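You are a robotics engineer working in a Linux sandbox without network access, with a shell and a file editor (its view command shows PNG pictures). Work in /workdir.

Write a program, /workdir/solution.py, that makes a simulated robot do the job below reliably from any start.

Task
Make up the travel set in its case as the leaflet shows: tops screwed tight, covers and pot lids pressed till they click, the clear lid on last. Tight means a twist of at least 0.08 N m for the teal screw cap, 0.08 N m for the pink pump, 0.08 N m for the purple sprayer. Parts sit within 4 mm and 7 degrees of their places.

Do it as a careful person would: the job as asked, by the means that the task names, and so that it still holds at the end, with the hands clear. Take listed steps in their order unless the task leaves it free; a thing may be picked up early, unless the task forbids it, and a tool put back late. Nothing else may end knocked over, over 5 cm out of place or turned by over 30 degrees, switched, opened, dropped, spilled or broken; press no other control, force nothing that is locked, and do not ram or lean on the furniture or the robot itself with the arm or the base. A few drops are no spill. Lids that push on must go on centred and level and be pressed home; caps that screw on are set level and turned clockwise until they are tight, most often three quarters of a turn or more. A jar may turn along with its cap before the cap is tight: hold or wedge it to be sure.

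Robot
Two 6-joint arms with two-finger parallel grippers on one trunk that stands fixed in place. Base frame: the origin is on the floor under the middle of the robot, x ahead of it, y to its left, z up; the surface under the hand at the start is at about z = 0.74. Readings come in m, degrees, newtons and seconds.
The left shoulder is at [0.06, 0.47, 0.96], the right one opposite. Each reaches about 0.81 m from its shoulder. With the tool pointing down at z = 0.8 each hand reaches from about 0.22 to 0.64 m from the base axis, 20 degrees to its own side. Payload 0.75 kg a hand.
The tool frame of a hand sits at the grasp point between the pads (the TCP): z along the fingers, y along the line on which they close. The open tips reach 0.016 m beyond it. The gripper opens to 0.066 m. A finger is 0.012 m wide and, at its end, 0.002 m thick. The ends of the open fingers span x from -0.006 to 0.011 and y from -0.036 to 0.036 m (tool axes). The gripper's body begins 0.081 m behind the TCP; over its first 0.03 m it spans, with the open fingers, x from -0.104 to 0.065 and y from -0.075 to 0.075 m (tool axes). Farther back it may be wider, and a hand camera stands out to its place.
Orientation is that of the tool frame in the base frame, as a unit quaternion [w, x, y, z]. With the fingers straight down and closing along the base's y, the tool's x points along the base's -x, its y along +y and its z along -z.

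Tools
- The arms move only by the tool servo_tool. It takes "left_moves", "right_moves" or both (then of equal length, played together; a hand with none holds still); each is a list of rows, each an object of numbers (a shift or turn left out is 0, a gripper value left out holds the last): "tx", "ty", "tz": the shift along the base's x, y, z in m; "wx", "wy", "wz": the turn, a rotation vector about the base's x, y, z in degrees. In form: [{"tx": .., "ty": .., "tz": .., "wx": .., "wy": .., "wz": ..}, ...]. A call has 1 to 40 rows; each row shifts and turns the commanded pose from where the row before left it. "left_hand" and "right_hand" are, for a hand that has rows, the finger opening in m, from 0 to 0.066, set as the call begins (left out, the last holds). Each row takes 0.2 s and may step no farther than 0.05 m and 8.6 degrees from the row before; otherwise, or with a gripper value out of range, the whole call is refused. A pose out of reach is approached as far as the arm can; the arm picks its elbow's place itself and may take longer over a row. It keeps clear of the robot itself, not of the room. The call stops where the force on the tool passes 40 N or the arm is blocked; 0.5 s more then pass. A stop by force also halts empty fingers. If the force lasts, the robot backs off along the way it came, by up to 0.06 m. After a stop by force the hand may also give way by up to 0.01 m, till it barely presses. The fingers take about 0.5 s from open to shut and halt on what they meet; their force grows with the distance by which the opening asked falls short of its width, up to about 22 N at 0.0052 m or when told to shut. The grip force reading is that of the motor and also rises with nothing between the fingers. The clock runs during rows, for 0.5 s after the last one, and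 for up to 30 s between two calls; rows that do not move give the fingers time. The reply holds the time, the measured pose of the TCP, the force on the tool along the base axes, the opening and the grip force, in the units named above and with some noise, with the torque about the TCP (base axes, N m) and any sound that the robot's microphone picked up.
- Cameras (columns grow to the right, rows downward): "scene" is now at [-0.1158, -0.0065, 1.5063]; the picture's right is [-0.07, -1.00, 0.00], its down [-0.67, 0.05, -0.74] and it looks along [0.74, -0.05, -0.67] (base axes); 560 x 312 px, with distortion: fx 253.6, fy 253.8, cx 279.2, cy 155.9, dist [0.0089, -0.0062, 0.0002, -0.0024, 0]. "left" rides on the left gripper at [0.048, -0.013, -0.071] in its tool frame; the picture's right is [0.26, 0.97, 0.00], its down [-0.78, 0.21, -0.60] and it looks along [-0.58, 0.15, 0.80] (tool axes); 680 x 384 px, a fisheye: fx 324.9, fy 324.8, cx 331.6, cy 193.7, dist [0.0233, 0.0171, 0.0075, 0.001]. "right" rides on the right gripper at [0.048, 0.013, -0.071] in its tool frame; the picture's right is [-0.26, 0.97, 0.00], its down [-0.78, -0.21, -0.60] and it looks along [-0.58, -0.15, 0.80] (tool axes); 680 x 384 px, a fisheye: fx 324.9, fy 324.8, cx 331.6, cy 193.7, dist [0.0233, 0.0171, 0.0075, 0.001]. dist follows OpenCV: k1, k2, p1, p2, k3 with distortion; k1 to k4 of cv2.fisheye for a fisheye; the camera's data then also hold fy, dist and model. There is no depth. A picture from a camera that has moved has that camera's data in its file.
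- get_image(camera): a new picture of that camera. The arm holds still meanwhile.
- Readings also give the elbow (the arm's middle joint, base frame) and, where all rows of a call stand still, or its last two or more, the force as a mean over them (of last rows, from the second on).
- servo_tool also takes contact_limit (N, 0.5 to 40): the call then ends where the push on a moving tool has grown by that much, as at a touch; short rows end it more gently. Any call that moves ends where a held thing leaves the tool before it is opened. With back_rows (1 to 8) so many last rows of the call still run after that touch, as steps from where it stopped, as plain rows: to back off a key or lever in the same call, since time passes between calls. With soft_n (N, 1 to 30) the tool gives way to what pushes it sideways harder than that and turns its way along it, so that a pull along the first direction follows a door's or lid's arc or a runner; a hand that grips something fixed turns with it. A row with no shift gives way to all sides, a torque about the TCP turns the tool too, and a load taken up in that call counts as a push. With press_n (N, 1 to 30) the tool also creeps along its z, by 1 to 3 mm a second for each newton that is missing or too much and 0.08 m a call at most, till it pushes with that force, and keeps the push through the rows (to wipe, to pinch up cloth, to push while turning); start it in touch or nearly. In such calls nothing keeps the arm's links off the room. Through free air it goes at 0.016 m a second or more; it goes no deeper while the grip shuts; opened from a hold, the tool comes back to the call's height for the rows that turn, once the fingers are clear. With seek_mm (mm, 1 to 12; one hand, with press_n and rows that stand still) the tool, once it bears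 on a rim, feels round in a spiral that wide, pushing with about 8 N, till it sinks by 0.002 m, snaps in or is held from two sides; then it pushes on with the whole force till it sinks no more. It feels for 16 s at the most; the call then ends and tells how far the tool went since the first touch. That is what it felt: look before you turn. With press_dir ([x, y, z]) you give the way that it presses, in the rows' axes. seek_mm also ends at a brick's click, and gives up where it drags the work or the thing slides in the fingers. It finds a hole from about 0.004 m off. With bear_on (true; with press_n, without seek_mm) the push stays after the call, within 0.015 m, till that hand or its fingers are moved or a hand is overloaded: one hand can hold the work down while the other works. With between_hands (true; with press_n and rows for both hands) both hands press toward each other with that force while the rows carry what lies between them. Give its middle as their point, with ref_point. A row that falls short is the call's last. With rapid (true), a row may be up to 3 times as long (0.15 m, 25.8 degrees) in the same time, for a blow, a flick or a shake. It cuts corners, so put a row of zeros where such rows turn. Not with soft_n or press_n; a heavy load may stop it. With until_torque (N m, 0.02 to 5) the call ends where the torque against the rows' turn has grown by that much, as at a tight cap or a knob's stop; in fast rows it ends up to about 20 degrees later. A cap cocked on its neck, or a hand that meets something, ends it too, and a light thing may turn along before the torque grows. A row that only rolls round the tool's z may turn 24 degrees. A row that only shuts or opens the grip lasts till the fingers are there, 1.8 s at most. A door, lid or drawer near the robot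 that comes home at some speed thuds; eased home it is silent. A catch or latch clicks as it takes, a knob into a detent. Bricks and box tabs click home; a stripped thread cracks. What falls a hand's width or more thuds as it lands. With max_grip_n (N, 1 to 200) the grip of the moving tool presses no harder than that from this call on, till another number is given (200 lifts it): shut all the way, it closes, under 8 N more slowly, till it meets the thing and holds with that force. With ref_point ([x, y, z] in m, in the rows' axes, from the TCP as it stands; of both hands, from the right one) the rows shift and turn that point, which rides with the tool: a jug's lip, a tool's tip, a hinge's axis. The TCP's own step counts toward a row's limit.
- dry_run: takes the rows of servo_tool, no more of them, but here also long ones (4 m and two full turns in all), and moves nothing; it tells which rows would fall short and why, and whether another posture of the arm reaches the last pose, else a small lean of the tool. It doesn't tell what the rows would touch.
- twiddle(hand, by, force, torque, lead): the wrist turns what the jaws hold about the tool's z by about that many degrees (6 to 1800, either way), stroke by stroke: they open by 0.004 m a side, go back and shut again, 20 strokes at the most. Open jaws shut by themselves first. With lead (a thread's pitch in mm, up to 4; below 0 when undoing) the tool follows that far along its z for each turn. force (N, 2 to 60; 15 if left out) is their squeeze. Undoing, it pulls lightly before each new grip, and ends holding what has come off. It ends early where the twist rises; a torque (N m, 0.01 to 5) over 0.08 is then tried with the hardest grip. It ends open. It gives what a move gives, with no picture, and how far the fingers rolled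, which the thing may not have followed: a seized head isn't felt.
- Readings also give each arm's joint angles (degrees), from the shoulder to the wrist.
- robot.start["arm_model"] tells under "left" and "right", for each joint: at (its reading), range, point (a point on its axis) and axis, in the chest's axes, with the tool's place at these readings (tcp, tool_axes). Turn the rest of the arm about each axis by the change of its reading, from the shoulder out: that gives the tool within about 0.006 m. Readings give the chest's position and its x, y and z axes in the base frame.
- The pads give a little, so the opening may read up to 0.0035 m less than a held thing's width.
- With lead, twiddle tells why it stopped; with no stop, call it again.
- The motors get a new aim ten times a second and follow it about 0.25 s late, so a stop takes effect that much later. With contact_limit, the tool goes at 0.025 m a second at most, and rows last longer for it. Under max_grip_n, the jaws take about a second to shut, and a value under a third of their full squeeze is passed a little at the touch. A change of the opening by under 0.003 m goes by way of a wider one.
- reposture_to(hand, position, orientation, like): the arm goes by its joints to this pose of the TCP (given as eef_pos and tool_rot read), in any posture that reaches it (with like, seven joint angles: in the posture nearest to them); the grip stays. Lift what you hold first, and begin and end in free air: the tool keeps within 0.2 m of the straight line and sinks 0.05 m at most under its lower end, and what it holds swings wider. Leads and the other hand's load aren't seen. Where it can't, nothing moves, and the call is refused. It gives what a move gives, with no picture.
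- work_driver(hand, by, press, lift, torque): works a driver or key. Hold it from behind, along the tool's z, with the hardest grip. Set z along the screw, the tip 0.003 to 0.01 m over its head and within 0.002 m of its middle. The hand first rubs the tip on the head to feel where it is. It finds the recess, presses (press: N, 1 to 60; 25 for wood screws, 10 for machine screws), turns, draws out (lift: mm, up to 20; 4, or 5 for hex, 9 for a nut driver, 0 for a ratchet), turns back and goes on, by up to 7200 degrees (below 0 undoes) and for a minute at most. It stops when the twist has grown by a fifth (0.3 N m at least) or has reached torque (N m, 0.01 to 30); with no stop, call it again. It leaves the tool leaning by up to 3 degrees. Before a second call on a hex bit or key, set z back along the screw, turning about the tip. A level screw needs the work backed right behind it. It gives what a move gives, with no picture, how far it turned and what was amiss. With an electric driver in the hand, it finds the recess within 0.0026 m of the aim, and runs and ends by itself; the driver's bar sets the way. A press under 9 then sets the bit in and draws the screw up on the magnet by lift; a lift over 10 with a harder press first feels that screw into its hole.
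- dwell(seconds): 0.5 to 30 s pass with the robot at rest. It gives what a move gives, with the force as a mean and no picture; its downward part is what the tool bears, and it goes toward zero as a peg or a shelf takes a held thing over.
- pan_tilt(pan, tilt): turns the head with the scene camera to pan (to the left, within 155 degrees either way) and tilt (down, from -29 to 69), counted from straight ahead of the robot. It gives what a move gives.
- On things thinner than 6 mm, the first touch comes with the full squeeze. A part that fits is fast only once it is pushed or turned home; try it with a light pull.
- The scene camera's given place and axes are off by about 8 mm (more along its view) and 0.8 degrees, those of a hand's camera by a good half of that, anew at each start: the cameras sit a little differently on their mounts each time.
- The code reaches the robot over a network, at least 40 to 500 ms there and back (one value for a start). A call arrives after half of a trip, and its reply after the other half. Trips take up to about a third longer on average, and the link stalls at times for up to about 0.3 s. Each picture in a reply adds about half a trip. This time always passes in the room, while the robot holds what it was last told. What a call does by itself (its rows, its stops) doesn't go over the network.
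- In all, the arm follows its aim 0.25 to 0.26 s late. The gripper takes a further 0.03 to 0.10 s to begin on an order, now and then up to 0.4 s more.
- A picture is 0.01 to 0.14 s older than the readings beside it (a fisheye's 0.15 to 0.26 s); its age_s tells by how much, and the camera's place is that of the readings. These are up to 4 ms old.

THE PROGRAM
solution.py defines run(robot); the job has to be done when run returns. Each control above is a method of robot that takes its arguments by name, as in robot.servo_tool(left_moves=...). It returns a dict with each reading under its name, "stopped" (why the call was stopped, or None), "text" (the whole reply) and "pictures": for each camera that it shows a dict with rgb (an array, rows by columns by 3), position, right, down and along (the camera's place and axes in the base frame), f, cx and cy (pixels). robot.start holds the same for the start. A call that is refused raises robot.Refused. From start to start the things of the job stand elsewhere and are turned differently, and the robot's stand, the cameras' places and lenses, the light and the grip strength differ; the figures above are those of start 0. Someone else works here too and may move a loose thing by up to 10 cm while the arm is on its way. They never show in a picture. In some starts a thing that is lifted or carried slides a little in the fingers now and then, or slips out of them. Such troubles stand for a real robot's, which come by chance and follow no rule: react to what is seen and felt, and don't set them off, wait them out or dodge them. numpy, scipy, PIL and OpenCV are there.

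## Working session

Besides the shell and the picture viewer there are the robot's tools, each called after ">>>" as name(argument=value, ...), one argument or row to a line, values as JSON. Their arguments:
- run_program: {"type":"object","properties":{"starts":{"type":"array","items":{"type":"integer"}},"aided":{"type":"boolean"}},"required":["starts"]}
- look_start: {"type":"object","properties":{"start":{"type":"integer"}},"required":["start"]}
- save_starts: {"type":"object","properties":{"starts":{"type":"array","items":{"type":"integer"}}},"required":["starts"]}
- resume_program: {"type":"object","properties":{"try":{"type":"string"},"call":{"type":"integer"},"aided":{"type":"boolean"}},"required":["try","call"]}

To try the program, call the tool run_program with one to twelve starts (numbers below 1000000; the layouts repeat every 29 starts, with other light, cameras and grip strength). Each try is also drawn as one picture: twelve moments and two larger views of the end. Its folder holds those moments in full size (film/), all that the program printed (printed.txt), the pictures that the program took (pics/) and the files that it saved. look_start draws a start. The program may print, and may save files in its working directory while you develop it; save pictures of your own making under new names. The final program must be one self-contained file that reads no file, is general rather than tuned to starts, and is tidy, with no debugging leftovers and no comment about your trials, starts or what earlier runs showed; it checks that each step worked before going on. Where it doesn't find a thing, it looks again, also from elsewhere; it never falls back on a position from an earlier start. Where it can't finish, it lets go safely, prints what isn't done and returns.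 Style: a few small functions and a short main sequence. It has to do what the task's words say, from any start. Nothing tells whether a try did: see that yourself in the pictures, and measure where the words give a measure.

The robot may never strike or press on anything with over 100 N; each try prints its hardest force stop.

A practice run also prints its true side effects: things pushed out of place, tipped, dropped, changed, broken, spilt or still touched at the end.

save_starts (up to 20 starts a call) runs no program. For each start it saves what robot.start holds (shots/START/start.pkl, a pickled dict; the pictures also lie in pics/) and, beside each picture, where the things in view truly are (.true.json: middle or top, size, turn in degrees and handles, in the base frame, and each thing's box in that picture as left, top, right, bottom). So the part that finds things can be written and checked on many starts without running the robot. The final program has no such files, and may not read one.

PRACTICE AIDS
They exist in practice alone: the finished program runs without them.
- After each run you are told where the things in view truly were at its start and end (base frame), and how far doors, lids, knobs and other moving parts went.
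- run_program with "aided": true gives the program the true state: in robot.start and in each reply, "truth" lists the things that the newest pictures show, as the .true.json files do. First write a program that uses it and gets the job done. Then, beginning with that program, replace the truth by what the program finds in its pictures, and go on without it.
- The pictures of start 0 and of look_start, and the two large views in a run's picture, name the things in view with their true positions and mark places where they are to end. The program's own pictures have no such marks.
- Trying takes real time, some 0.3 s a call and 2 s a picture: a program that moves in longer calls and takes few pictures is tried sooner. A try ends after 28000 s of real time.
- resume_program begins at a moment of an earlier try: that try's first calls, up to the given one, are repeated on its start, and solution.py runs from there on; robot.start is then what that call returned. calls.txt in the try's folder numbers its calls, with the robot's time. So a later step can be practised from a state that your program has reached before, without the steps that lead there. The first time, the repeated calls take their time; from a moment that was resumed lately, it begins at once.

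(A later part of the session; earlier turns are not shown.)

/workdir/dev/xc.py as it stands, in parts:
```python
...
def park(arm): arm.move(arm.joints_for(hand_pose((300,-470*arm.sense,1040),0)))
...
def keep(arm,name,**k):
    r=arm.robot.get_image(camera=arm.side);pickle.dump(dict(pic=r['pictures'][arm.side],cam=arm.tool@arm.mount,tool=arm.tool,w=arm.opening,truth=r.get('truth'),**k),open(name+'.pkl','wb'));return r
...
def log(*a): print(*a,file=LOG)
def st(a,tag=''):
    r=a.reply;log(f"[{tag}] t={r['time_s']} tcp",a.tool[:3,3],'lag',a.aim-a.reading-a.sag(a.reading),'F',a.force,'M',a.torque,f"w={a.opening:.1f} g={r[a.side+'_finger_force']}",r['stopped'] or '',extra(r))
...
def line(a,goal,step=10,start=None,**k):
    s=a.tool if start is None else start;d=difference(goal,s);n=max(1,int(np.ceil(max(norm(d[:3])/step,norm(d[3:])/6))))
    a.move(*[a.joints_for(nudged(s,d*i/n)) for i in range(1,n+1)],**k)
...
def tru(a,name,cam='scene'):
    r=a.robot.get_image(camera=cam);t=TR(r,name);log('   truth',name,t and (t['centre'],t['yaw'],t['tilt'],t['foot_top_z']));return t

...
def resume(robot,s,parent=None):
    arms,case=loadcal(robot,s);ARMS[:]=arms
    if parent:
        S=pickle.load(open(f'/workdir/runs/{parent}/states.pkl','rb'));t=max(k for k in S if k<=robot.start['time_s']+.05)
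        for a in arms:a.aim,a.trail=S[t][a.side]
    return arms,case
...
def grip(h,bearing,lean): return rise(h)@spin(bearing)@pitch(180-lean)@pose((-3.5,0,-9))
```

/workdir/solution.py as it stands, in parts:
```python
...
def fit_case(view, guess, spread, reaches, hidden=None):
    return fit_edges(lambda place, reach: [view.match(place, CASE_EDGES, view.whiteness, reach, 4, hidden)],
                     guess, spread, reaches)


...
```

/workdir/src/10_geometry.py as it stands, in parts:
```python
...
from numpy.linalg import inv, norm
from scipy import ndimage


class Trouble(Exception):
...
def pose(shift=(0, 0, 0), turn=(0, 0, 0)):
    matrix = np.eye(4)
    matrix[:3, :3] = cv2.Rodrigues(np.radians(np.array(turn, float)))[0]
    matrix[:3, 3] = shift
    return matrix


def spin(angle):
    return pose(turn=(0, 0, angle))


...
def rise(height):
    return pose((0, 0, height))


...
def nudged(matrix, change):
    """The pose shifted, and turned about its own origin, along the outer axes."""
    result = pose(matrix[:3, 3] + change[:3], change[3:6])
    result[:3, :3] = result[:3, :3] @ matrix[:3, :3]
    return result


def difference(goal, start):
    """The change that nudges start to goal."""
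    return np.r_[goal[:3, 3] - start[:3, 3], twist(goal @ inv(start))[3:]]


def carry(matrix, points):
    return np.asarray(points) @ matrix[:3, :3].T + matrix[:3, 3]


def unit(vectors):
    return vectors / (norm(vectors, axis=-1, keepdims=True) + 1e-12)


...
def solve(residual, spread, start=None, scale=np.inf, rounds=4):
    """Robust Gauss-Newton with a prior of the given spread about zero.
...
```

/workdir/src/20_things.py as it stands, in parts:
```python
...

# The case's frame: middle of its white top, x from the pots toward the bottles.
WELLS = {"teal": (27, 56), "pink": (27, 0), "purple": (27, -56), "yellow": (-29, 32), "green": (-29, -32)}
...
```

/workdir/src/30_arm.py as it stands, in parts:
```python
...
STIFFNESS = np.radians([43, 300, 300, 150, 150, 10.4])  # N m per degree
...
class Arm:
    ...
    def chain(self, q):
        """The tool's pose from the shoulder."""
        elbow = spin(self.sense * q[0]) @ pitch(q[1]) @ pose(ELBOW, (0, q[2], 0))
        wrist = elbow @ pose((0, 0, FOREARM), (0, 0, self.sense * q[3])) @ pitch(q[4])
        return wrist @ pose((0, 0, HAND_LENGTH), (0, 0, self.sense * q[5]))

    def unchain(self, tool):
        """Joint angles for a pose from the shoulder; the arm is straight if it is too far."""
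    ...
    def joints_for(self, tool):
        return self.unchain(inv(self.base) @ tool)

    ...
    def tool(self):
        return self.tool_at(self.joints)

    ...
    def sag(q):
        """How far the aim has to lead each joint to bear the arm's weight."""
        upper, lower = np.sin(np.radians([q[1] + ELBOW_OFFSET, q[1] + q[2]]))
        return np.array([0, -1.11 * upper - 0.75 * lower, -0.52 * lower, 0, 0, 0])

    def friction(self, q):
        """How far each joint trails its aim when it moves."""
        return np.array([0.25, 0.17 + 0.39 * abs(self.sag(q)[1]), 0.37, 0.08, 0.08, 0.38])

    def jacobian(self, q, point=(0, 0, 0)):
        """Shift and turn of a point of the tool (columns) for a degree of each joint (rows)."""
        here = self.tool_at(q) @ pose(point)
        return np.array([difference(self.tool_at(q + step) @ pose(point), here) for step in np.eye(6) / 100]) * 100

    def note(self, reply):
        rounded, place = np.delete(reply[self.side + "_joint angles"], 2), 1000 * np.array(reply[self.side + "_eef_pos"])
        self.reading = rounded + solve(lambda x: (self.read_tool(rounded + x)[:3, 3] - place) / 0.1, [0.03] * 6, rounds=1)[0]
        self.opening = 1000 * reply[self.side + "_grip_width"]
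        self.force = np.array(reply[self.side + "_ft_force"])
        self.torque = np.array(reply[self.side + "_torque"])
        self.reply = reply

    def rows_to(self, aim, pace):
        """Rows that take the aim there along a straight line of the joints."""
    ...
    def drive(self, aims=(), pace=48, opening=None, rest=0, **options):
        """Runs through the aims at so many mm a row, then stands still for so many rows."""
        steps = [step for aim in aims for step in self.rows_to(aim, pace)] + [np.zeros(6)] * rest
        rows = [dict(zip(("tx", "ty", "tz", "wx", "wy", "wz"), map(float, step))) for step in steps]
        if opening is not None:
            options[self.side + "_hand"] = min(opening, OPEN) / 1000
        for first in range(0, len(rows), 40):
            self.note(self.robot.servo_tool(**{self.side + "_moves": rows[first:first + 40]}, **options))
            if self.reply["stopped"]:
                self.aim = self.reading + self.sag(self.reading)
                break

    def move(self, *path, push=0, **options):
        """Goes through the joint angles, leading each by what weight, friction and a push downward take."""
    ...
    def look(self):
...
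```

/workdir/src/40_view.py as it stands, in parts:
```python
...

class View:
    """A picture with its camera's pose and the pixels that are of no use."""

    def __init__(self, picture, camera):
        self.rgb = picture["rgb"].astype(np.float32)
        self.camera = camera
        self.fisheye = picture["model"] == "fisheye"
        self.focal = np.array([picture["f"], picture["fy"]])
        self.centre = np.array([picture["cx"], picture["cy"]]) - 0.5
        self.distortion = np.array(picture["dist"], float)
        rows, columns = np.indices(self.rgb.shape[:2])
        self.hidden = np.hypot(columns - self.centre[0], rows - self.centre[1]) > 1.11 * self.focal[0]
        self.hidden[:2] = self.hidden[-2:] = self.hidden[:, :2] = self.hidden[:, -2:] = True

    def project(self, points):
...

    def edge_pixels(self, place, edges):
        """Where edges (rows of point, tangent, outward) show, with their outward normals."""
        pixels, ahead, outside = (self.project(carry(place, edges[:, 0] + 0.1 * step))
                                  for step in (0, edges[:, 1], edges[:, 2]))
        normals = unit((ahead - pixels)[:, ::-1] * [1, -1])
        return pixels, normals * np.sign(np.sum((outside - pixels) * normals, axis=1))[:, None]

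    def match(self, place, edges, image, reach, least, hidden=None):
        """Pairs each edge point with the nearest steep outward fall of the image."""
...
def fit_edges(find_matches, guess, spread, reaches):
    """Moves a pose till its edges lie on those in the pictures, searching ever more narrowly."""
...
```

View /workdir/v/b.png

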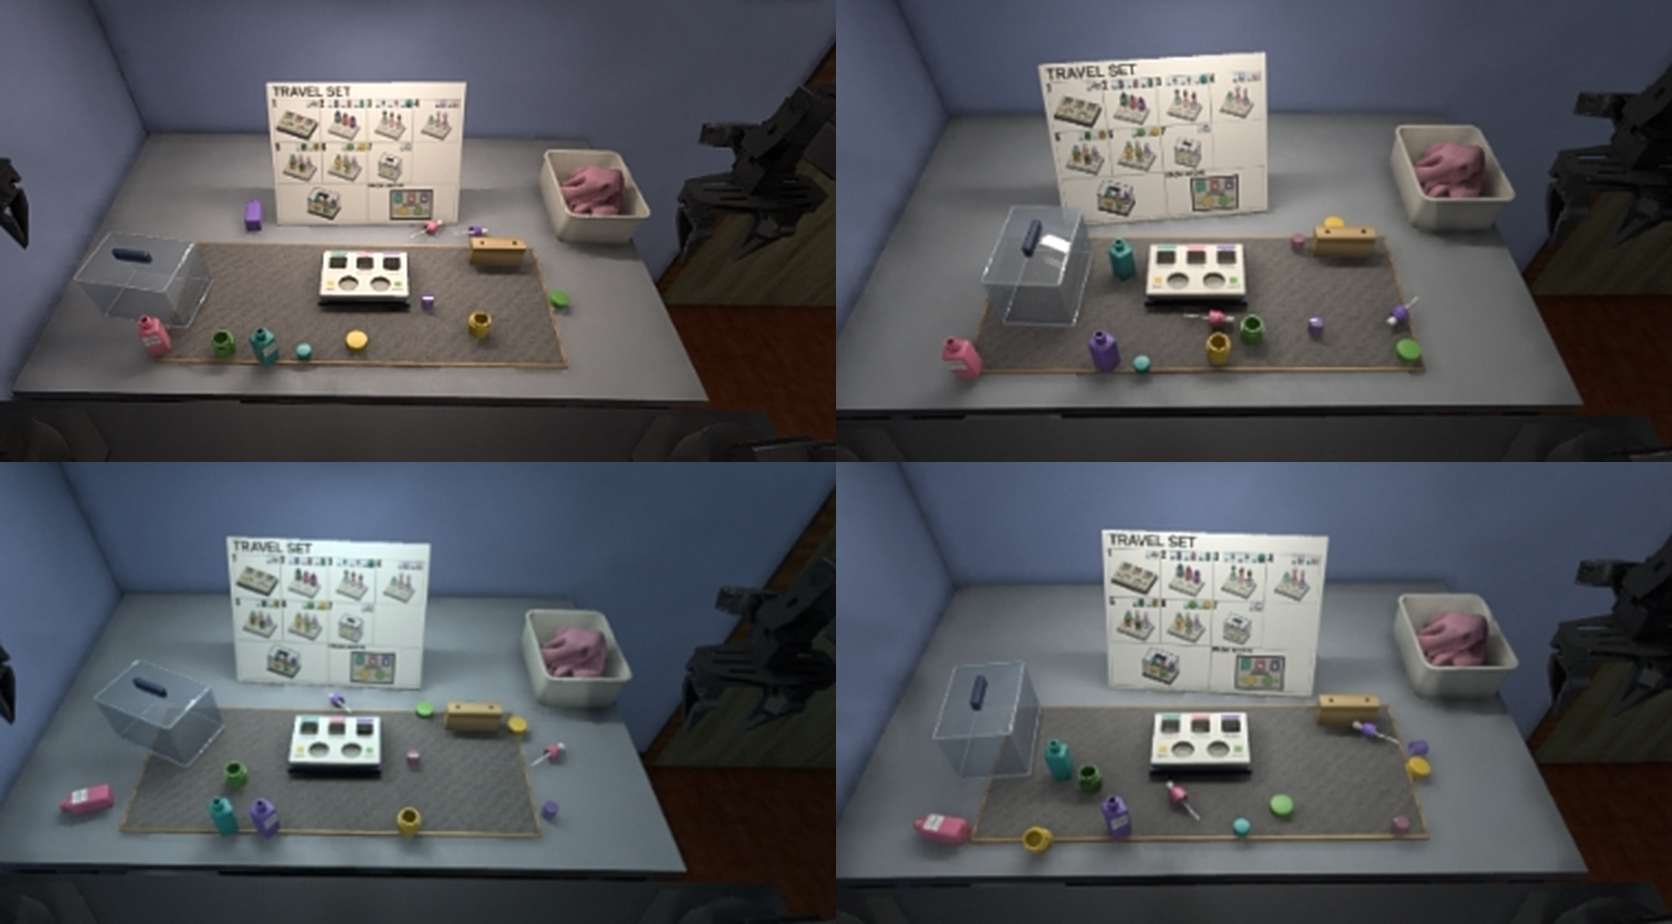

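```bash
cd /workdir && python - <<'E'
s=open('src/10_geometry.py').read()
s=s.replace("from scipy import ndimage\n","from scipy import ndimage\nfrom scipy.spatial import ConvexHull\n")
open('src/10_geometry.py','w').write(s)
s=open('src/20_things.py').read()
i=s.index("# The case's frame")
s=s[:i]+'''class Solid:
    """A convex body."""

    def __init__(self, points, white=False):
        self.points, self.white = np.array(points, float), white
        self.hull = ConvexHull(self.points)
        planes = np.unique(self.hull.equations.round(3), axis=0)
        self.normals, self.offsets = planes[:, :3], planes[:, 3]
        self.low, self.high = self.points.min(axis=0), self.points.max(axis=0)

    def gap(self, points, far=30):
        """How near the nearest of the points comes."""
        near = points[np.all((points > self.low - far) & (points < self.high + far), axis=1)]
        return (near @ self.normals.T + self.offsets).max(axis=1).min(initial=far)

    def in_line(self, eye, points):
        """Which of the lines from the eye through the points meet the body or graze it."""
        rates = (points - eye) @ self.normals.T + 1e-12
        crossings = (0.7 - self.normals @ eye - self.offsets) / rates
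        return np.where(rates < 0, crossings, -np.inf).max(axis=1) < np.where(rates > 0, crossings, np.inf).min(axis=1)

    def contour(self, eye, step):
        """The edges that bound the body as the eye sees it."""
        rays = self.points - eye
        local = rays @ np.linalg.svd(unit(rays).mean(axis=0)[None])[2].T
        ring = self.points[cv2.convexHull((local[:, 1:] / local[:, :1]).astype(np.float32), returnPoints=False)[:, 0]]
        sides = np.roll(ring, -1, axis=0) - ring
        ends = np.cumsum(norm(sides, axis=1))
        stations = np.arange(step / 2, ends[-1], step)
        index = np.searchsorted(ends, stations)
        tangents = unit(sides[index])
        points = ring[index] + sides[index] + tangents * (stations - ends[index])[:, None]
        return np.stack([points, tangents, unit(points - points.mean(axis=0))], axis=1)

    def skin(self, step):
        """Points spread over the surface."""
        weights = np.array([(a, b, 24 - a - b) for a in range(25) for b in range(25 - a)]) / 24
        points = np.concatenate(weights @ self.points[self.hull.simplices])
        points = points[np.argsort(-norm(points - points.mean(axis=0), axis=1))]
        return points[np.unique(np.floor(points / step), axis=0, return_index=True)[1]]


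def ring(height, half_x, half_y, radius):
    angles = np.radians(np.add.outer((0, 90, 180, 270), np.linspace(0.01, 89.99, 10))).ravel()
    spokes = np.c_[np.cos(angles), np.sin(angles)]
    return np.c_[np.sign(spokes) * (half_x - radius, half_y - radius) + radius * spokes, np.full(40, height)]


def loft(*rings, white=False):
    return Solid(np.concatenate([ring(*measures) for measures in rings]), white)


def drum(radius, bottom, top, white=False):
    return loft((bottom, radius, radius, radius), (top, radius, radius, radius), white=white)


def box(*spans):
    return Solid(list(itertools.product(*spans)))


@dataclass(eq=False)
class Kind:
    """A sort of part. Its frame has z along its axis, from the rim that it is set down with."""
    name: str
    solids: list


BOTTLE = Kind("bottle", [loft((0, 16.6, 16.6, 5.4), (1.5, 17.4, 17.4, 6.2), (61.7, 17.4, 17.4, 6.2), (64.8, 16.4, 16.4, 6.7)),
                         drum(8.7, 64.8, 84)])
CAP = Kind("cap", [drum(12.9, 0, 17.9)])
PUMP = Kind("top", [drum(12.9, 0, 17.5), drum(9.6, 17.5, 24.3), drum(6.5, 30.5, 40.8, True), drum(1.6, -47.8, 0, True)])
COVER = Kind("cover", [drum(12.85, 0, 27.8)])
POT = Kind("pot", [drum(19.6, 0, 30.5), drum(16.7, 30.5, 39.6)])
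LID = Kind("pot lid", [drum(19.7, 0, 15.8)])


'''+s[i:]
open('src/20_things.py','w').write(s)
s=open('src/40_view.py').read()
s=s.replace('''class View:
    """A picture with its camera's pose and the pixels that are of no use."""

    def __init__(self, picture, camera):
        self.rgb = picture["rgb"].astype(np.float32)
''','''# Each colour's hue between the hues at which it has faded out, and its least saturation.
HUES = {"yellow": (36, 47, 100, 0.2), "green": (55, 104, 165, 0.13), "teal": (120, 180, 214, 0.13),
        "purple": (225, 256, 320, 0.1), "pink": (268, 336, 392, 0.085), "navy": (190, 222, 254, 0.25)}


class View:
    """A picture with its camera's pose and the pixels that are of no use."""

    def __init__(self, picture, camera, balance=1):
        self.rgb = (picture["rgb"] * balance).astype(np.float32)
        self.tints = {}
''')
s=s.replace('''    def edge_pixels(''','''    def tint(self, colour):
        """How much of the colour each pixel has."""
        if colour not in self.tints:
            low, hue, high = np.radians(HUES[colour][:3])
            shares = [np.sin(np.radians([0, 120, 240]) - end) / np.sin(hue - end) for end in (low, high)]
            self.tints[colour] = np.minimum(*(self.rgb @ np.float32(share) for share in shares)).clip(0)
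        return self.tints[colour]

    def patches(self, colour):
        smooth = [cv2.GaussianBlur(image, (0, 0), 0.8) for image in (self.tint(colour), self.rgb.max(axis=2))]
        return smooth[0] > HUES[colour][3] * (smooth[1] + 25)

    def contours(self, place, solids, step):
        """For each solid, those of its bounding edges that none of the others crosses."""
        eye = carry(inv(place), self.camera[:3, 3])
        for solid in solids:
            edges = solid.contour(eye, step)
            for other in solids:
                edges = edges if other is solid else edges[~other.in_line(eye, edges[:, 0])]
            if len(edges):
                yield solid, edges

    def match_part(self, place, solids, colour, reach, hidden=None):
        return [self.match(place, edges, self.whiteness if solid.white else self.tint(colour), reach, 2, hidden)
                for solid, edges in self.contours(place, solids, 1.2)]

    def edge_pixels(''')
open('src/40_view.py','w').write(s)
s=open('src/30_arm.py').read()
s=s.replace('''        for first in range(0, len(rows), 40):
            self.note(self.robot.servo_tool(**{self.side + "_moves": rows[first:first + 40]}, **options))
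            if self.reply["stopped"]:
                self.aim = self.reading + self.sag(self.reading)
                break
''','''        for first in range(0, len(rows), 40):
            self.note(self.robot.servo_tool(**{self.side + "_moves": rows[first:first + 40]}, **options))
            if self.reply["stopped"]:
                self.aim = self.unchain(nudged(self.chain(self.reading), lead))
                break
''').replace('''        steps = [step for aim in aims for step in self.rows_to(aim, pace)]''','''        lead = difference(self.chain(self.aim), self.chain(self.reading))
        steps = [step for aim in aims for step in self.rows_to(aim, pace)]''')
open('src/30_arm.py','w').write(s)
E
cat >> dev/xc.py <<'E'
def drawfit(v,P,solids,name):
    im=cv2.resize(v.rgb.clip(0,255).astype(np.uint8),None,fx=2,fy=2,interpolation=cv2.INTER_CUBIC)
    for s,e in v.contours(P,solids,1.2):
        for q in v.project(carry(P,e[:,0])): cv2.circle(im,tuple(np.round((q*2+.5)*16).astype(int)),10,(255,255,0),-1,cv2.LINE_AA,4)
    cv2.imwrite(name+'.jpg',im[::-1,::-1,::-1][:,300:1060])
def fitp(v,P,kind,col,spread,reaches=(8,5,3,2)):
    return fit_edges(lambda p,r:v.match_part(p,kind.solids,col,r),P,spread,reaches)
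def inhand(a,G,kind,col,name):
    a.drive(rest=1);r=keep(a,name);v=View(r['pictures'][a.side],a.mount)
    f=fitp(v,inv(G),kind,col,(2,.4,2,1,4,1),(10,6,3,2));log('  inhand',name,difference(f.place,inv(G)),f.share);drawfit(v,f.place,kind.solids,name);return inv(f.place)
def seen(a,P,kind,col,name):
    a.drive(rest=1);keep(a,name);v=a.look();f=fitp(v,P,kind,col,(3,3,.4,2,2,3));log('  seen',name,difference(f.place,P),f.share);drawfit(v,f.place,kind.solids,name);return f.place
def seecase(a,case):
    v=a.look();f=fit_case(v,case,(3,3,.3,.1,.1,2),(8,5,3,2));log('  case',difference(f.place,case),f.share,f.count);return f.place
def relax(a):
    a.drive([a.reading+a.sag(a.joints)*1+0*a.aim]) if 0 else a.drive([a.aim-a.trail*a.friction(a.joints)]);a.trail=a.trail*0
def settle(a,goal,n=4,tol=.5,point=(0,0,0)):
    E=[];P=pose(point)
    for i in range(n+1):
        d=difference(goal@P,a.tool@P);E.append(d[:3].round(1))
        if norm(d[:2])<tol or i==n: break
        J=a.jacobian(a.joints,point)[3:][:,[0,1,5]];q=a.aim+np.r_[0,0,0,np.linalg.solve(J.T,np.r_[d[:2]*.8,0])]
        q[:3]-=(a.trail*a.friction(a.joints))[:3];a.trail[:3]=0
        a.drive([q+[0,0,0,0,0,1.5*(-1)**i],q])
    log('  settle',*E,d[3:])
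def wiggle(a,goal,push,amp,point,n=12):
    q=a.joints_for(goal);J=a.jacobian(q,point)[3:][:,[0,1,5]]
    base=q-a.offsets+a.sag(q)+a.friction(q)*[0,1,0,0,0,0]-push*np.degrees(a.jacobian(q)[:,2])/1000/STIFFNESS;a.trail=np.array([0,1.,0,0,0,0])
    a.drive([base+np.r_[0,0,0,np.linalg.solve(J.T,amp*s*spin(k*360/n*1.25)[:3,0])] for k in range(n//2) for s in(1,1,-1,-1)]+[base])
E
cat > dev/e10.py <<'E'
def pick(a,P,kind,col,h,b,l,w,name):
    G=grip(h,b,l);T=P@G;log(name,'q',a.joints_for(T))
    up=a.tool.copy();up[2,3]=max(up[2,3],950);U=T.copy();U[2,3]=950
    a.move(a.joints_for(up),a.joints_for(U),opening=66);line(a,T@rise(-45));P=seen(a,P,kind,col,name+'_pre')
    line(a,rise(25)@P@G,opening=w);line(a,P@G);settle(a,P@G,2,.8);a.drive(rest=1,opening=0);st(a,'shut');G=inv(P)@a.tool
    line(a,U);return inhand(a,G,kind,col,name+'_lift')
def put(a,case,rel,G,kind,col,entry,name,N):
    U=case@rel@G;log(name,'q',a.joints_for(U));U[2,3]=950
    a.move(a.joints_for(U));line(a,rise(entry+10)@case@rel@G@rise(-25));G=inhand(a,G,kind,col,name+'_hover');case=seecase(a,case)
    T=case@rel@G;pt=inv(G)[:3,3]
    line(a,rise(entry+12)@T);line(a,rise(entry+3)@T);settle(a,rise(entry+3)@T,point=pt);tru(a,N,a.side)
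    return case,T,pt
def sink(a,T,pt,N):
    for i in range(5):
        z=a.tool[2,3]-T[2,3]
        if z<1.2:break
        line(a,rise(max(z-7,-2))@T,pace=4);st(a,'down %s'%difference(a.tool@pose(pt),T@pose(pt))[:3])
        if a.tool[2,3]-T[2,3]>max(z-4,1.2):
            tru(a,N,a.side);wiggle(a,rise(a.tool[2,3]-T[2,3])@T,2,2.5,pt);st(a,'wig %s'%difference(a.tool@pose(pt),T@pose(pt))[:3])
    tru(a,N,a.side)
def leave(a,w,name):
    a.move(a.joints);a.drive(rest=1,opening=w);line(a,rise(20)@a.tool@rise(-30),rest=1);a.drive(rest=2,opening=66);keep(a,name+'_after')
def run(robot):
    (L,R),case=resume(robot,13,'013_start13');line(R,rise(100)@R.tool);park(R);a=L
    G=pick(a,pose((410,211,748)),POT,'green',35.5,-40,10,48,'pot');G=spin(0)@G
    case,T,pt=put(a,case,pose((-29,-32,-20)),G,POT,'green',20,'pot','green travel pot');sink(a,T,pt,'green travel pot');leave(a,48,'pot');tru(a,'green travel pot')
    G=pick(a,pose((321,153,748),(0,0,-61)),BOTTLE,'purple',50,0,25,50,'bot');G=spin(-90)@G
    case,T,pt=put(a,case,pose((27,-56,-26)),G,BOTTLE,'purple',26,'bot','purple travel bottle') if 0 else (case,None,None)
    P=pose((400,-40,748),(0,0,90));a.move(a.joints_for(rise(100)@P@G));line(a,rise(-1)@P@G);leave(a,50,'stage');line(a,rise(100)@a.tool);park(a);a=R
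    G=pick(a,pose((400,-40,748)),BOTTLE,'purple',50,0,30,50,'bot2')
    case,T,pt=put(a,case,pose((27,-56,-26)),G,BOTTLE,'purple',26,'bot2','purple travel bottle');sink(a,T,pt,'purple travel bottle');leave(a,48,'bot2');tru(a,'purple travel bottle')
    G=pick(a,pose((358,-120,748)),LID,'green',11,45,12,54,'lid');z=tru(a,'green travel pot')['foot_top_z'][1]*1000-780
    case,T,pt=put(a,case,pose((-29,-32,z-9)),G,LID,'green',9,'lid','green pot lid')
    line(a,rise(6)@T);st(a,'6');line(a,rise(2)@T);st(a,'2');tru(a,'green pot lid',a.side)
    for f in(2,5,8,12,16,20,25):
        a.move(a.joints_for(rise(a.tool[2,3]-T[2,3])@T),push=f);st(a,f);tru(a,'green pot lid',a.side)
        if 'click' in a.reply['text']:break
    leave(a,54,'lid');tru(a,'green pot lid')
E
cat src/*.py dev/xc.py dev/e10.py > solution.py; tail -1 runs/013_start13/calls.txt
```

```text
223 281.9 s get_image
```

```bash
cd /workdir && ls && ls src dev runs && wc -l src/* && cat src/10_geometry.py src/20_things.py
```

```text
dev
pics
runs
shots
solution.py
src
start0
tru.py
v
dev:
a20.py
a21.py
a22.py
a23.py
a24.py
a25.py
a26.py
a27.py
a28.py
a29.py
a30.py
an1.py
an10.py
an1b.py
an2.py
an3.py
an4.py
an5.py
an6.py
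an7.py
an8.py
an9.py
base.py
cal13.pkl
cal13_old.pkl
cam.py
e1.py
e10.py
e2.py
e3.py
e4.py
e5.py
e6.py
e7.py
e8.py
e9.py
fing.pkl
lg
lib.py
mont.py
see.py
tr.pkl
xc.py

runs:
003_start6
004_start0
005_start1
005_start13
005_start2
005_start6
006_start13
007_start13
008_start13
009_start13
010_start13
011_start13
012_start13
013_start13
014_start13

src:
10_geometry.py
20_things.py
30_arm.py
40_view.py
50_calibrate.py
   95 src/10_geometry.py
  131 src/20_things.py
  130 src/30_arm.py
  183 src/40_view.py
  101 src/50_calibrate.py
  640 total
"""Makes up the travel set in its case, in the leaflet's order.

Lengths are in mm and angles in degrees; poses are 4x4 matrices. The arms' readings are
calibrated against the case first, so that cameras and fingers share one accurate frame.
"""
import itertools
from dataclasses import dataclass
from functools import cached_property, lru_cache

import cv2
import numpy as np
from numpy.linalg import inv, norm
from scipy import ndimage
from scipy.spatial import ConvexHull


class Trouble(Exception):
    """A step did not work out."""


# ---------------------------------------------------------------- geometry

def pose(shift=(0, 0, 0), turn=(0, 0, 0)):
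    matrix = np.eye(4)
    matrix[:3, :3] = cv2.Rodrigues(np.radians(np.array(turn, float)))[0]
    matrix[:3, 3] = shift
    return matrix


def spin(angle):
    return pose(turn=(0, 0, angle))


def pitch(angle):
    return pose(turn=(0, angle, 0))


def rise(height):
    return pose((0, 0, height))


def twist(matrix):
    """Shift and rotation vector of a pose."""
    turn = cv2.Rodrigues(np.ascontiguousarray(matrix[:3, :3]))[0].ravel()
    return np.r_[matrix[:3, 3], np.degrees(turn)]


def nudged(matrix, change):
    """The pose shifted, and turned about its own origin, along the outer axes."""
    result = pose(matrix[:3, 3] + change[:3], change[3:6])
    result[:3, :3] = result[:3, :3] @ matrix[:3, :3]
    return result


def difference(goal, start):
    """The change that nudges start to goal."""
    return np.r_[goal[:3, 3] - start[:3, 3], twist(goal @ inv(start))[3:]]


def carry(matrix, points):
    return np.asarray(points) @ matrix[:3, :3].T + matrix[:3, 3]


def unit(vectors):
    return vectors / (norm(vectors, axis=-1, keepdims=True) + 1e-12)


def heading(vector):
    return np.degrees(np.arctan2(vector[1], vector[0]))


def tilt(vector):
    """Angle from straight up."""
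    return np.degrees(np.arctan2(norm(vector[:2]), vector[2]))


def wrap(angle):
    return (angle + 180) % 360 - 180


def solve(residual, spread, start=None, scale=np.inf, rounds=4):
    """Robust Gauss-Newton with a prior of the given spread about zero.

    Returns the solution, its residuals and its information matrix."""
    prior = np.diag(1 / np.square(np.array(spread, float)))
    x = np.zeros(len(spread)) if start is None else start
    for _ in range(rounds):
        error = residual(x)
        slopes = np.array([(residual(x + step) - error) / 0.01 for step in np.eye(len(x)) * 0.01])
        weighted = slopes / (1 + (error / scale) ** 2)
        information = weighted @ slopes.T + prior
        x = x - np.linalg.solve(information, weighted @ error + prior @ x)
    return x, residual(x), information


# ---------------------------------------------------------------- shapes

TABLE, FELT, DECK = 740.0, 748.0, 780.0  # heights of the table, the board and the case's white top


def outline(half_x, half_y, radius=0, at=(0, 0, 0), step=3.0, inward=False):
    """Edges (rows of point, tangent, outward) round a level rectangle with rounded corners."""
    rows = []
    for quarter, signs in enumerate(((1, 1), (-1, 1), (-1, -1), (1, -1))):
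        corner = np.r_[np.multiply(signs, (half_x - radius, half_y - radius)), 0] + at
        side = 2 * ((half_y if quarter % 2 else half_x) - radius)
        arc, straight = (np.arange(0.5, round(n / step)) / max(1, round(n / step)) for n in (1.57 * radius, side))
        for turned, gone in [(t, 0) for t in arc] + [(1, t) for t in straight]:
            outward, tangent = spin(90 * (quarter + turned))[:3, :2].T
            rows.append((corner + radius * outward + gone * side * tangent, tangent, -outward if inward else outward))
    return np.array(rows)


def segment(start, end, outward, count):
    return np.array([(point, unit(np.subtract(end, start)), outward) for point in np.linspace(start, end, count)])


class Solid:
    """A convex body."""

    def __init__(self, points, white=False):
        self.points, self.white = np.array(points, float), white
        self.hull = ConvexHull(self.points)
        planes = np.unique(self.hull.equations.round(3), axis=0)
        self.normals, self.offsets = planes[:, :3], planes[:, 3]
        self.low, self.high = self.points.min(axis=0), self.points.max(axis=0)

    def gap(self, points, far=30):
        """How near the nearest of the points comes."""
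        near = points[np.all((points > self.low - far) & (points < self.high + far), axis=1)]
        return (near @ self.normals.T + self.offsets).max(axis=1).min(initial=far)

    def in_line(self, eye, points):
        """Which of the lines from the eye through the points meet the body or graze it."""
        rates = (points - eye) @ self.normals.T + 1e-12
        crossings = (0.7 - self.normals @ eye - self.offsets) / rates
        return np.where(rates < 0, crossings, -np.inf).max(axis=1) < np.where(rates > 0, crossings, np.inf).min(axis=1)

    def contour(self, eye, step):
        """The edges that bound the body as the eye sees it."""
        rays = self.points - eye
        local = rays @ np.linalg.svd(unit(rays).mean(axis=0)[None])[2].T
        ring = self.points[cv2.convexHull((local[:, 1:] / local[:, :1]).astype(np.float32), returnPoints=False)[:, 0]]
        sides = np.roll(ring, -1, axis=0) - ring
        ends = np.cumsum(norm(sides, axis=1))
        stations = np.arange(step / 2, ends[-1], step)
        index = np.searchsorted(ends, stations)
        tangents = unit(sides[index])
        points = ring[index] + sides[index] + tangents * (stations - ends[index])[:, None]
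        return np.stack([points, tangents, unit(points - points.mean(axis=0))], axis=1)

    def skin(self, step):
        """Points spread over the surface."""
        weights = np.array([(a, b, 24 - a - b) for a in range(25) for b in range(25 - a)]) / 24
        points = np.concatenate(weights @ self.points[self.hull.simplices])
        points = points[np.argsort(-norm(points - points.mean(axis=0), axis=1))]
        return points[np.unique(np.floor(points / step), axis=0, return_index=True)[1]]


def ring(height, half_x, half_y, radius):
    angles = np.radians(np.add.outer((0, 90, 180, 270), np.linspace(0.01, 89.99, 10))).ravel()
    spokes = np.c_[np.cos(angles), np.sin(angles)]
    return np.c_[np.sign(spokes) * (half_x - radius, half_y - radius) + radius * spokes, np.full(40, height)]


def loft(*rings, white=False):
    return Solid(np.concatenate([ring(*measures) for measures in rings]), white)


def drum(radius, bottom, top, white=False):
    return loft((bottom, radius, radius, radius), (top, radius, radius, radius), white=white)


def box(*spans):
    return Solid(list(itertools.product(*spans)))


@dataclass(eq=False)
class Kind:
    """A sort of part. Its frame has z along its axis, from the rim that it is set down with."""
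    name: str
    solids: list


BOTTLE = Kind("bottle", [loft((0, 16.6, 16.6, 5.4), (1.5, 17.4, 17.4, 6.2), (61.7, 17.4, 17.4, 6.2), (64.8, 16.4, 16.4, 6.7)),
                         drum(8.7, 64.8, 84)])
CAP = Kind("cap", [drum(12.9, 0, 17.9)])
PUMP = Kind("top", [drum(12.9, 0, 17.5), drum(9.6, 17.5, 24.3), drum(6.5, 30.5, 40.8, True), drum(1.6, -47.8, 0, True)])
COVER = Kind("cover", [drum(12.85, 0, 27.8)])
POT = Kind("pot", [drum(19.6, 0, 30.5), drum(16.7, 30.5, 39.6)])
LID = Kind("pot lid", [drum(19.7, 0, 15.8)])


# The case's frame: middle of its white top, x from the pots toward the bottles.
WELLS = {"teal": (27, 56), "pink": (27, 0), "purple": (27, -56), "yellow": (-29, 32), "green": (-29, -32)}
CASE_CUTOUTS = ([(18.05, 18.05, 6, (27, y, 0)) for y in (-56, 0, 56)]
                + [(3.7, 17.8, 0, (51.2, y, 0)) for y in (-56, 0, 56)]
                + [(20.2, 20.2, 20.2, (-29, y, 0)) for y in (-32, 32)]
                + [(7, 7, 0, (-29, y, 0)) for y in (-67.2, 67.2)])
CASE_EDGES = np.concatenate([outline(59.05, 86.05)] + [outline(*cutout, inward=True) for cutout in CASE_CUTOUTS])


def both_fingers(points, opening):
    """Points of one finger, given from its tip's inner face, set on either side of the tool."""
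    shifted = np.add(points, (0, opening / 2, 0))
    return [shifted, shifted * (1, -1, 1)]


def finger_edges(opening):
    edges = np.concatenate([segment((0, 0.08, 15.8), (7, 0.08, 15.75), (0, 0, 1), 8),
                            segment((-2.13, 0.28, 14), (-15.75, 3.98, -25), (-1, -1, 0), 20),
                            segment((8.88, 2.52, 14), (16.74, 19.52, -25), (1, 1, 0), 20)])
    edges[:, 0, 1] += opening / 2
    return np.concatenate([edges, edges * (1, -1, 1)])


def finger_pieces(opening):
    """The fingers as convex clouds of points, in the tool's frame."""
    corners = np.array([(8.5, 0, 16), (8.5, 1.7, 16), (-1.5, 0, 16), (-1.5, 1.7, 16), (19.5, 5.3, -39),
                        (19.5, 25.6, -39), (-33, 8.5, -75), (-33, 27, -75), (10, 8.5, -75), (10, 30, -75)])
    wedge = np.concatenate([np.linspace(a, b, 5) for a, b in itertools.combinations(corners, 2)])
    ring = outline(10.5, 10.5, 10.5)[:, 0]
    knuckle = np.concatenate([np.c_[ring[:, 0] + 16.5, np.full(len(ring), y), ring[:, 1] - 50] for y in (5.8, 17, 28)])
    return both_fingers(wedge, opening) + both_fingers(knuckle, opening)
```

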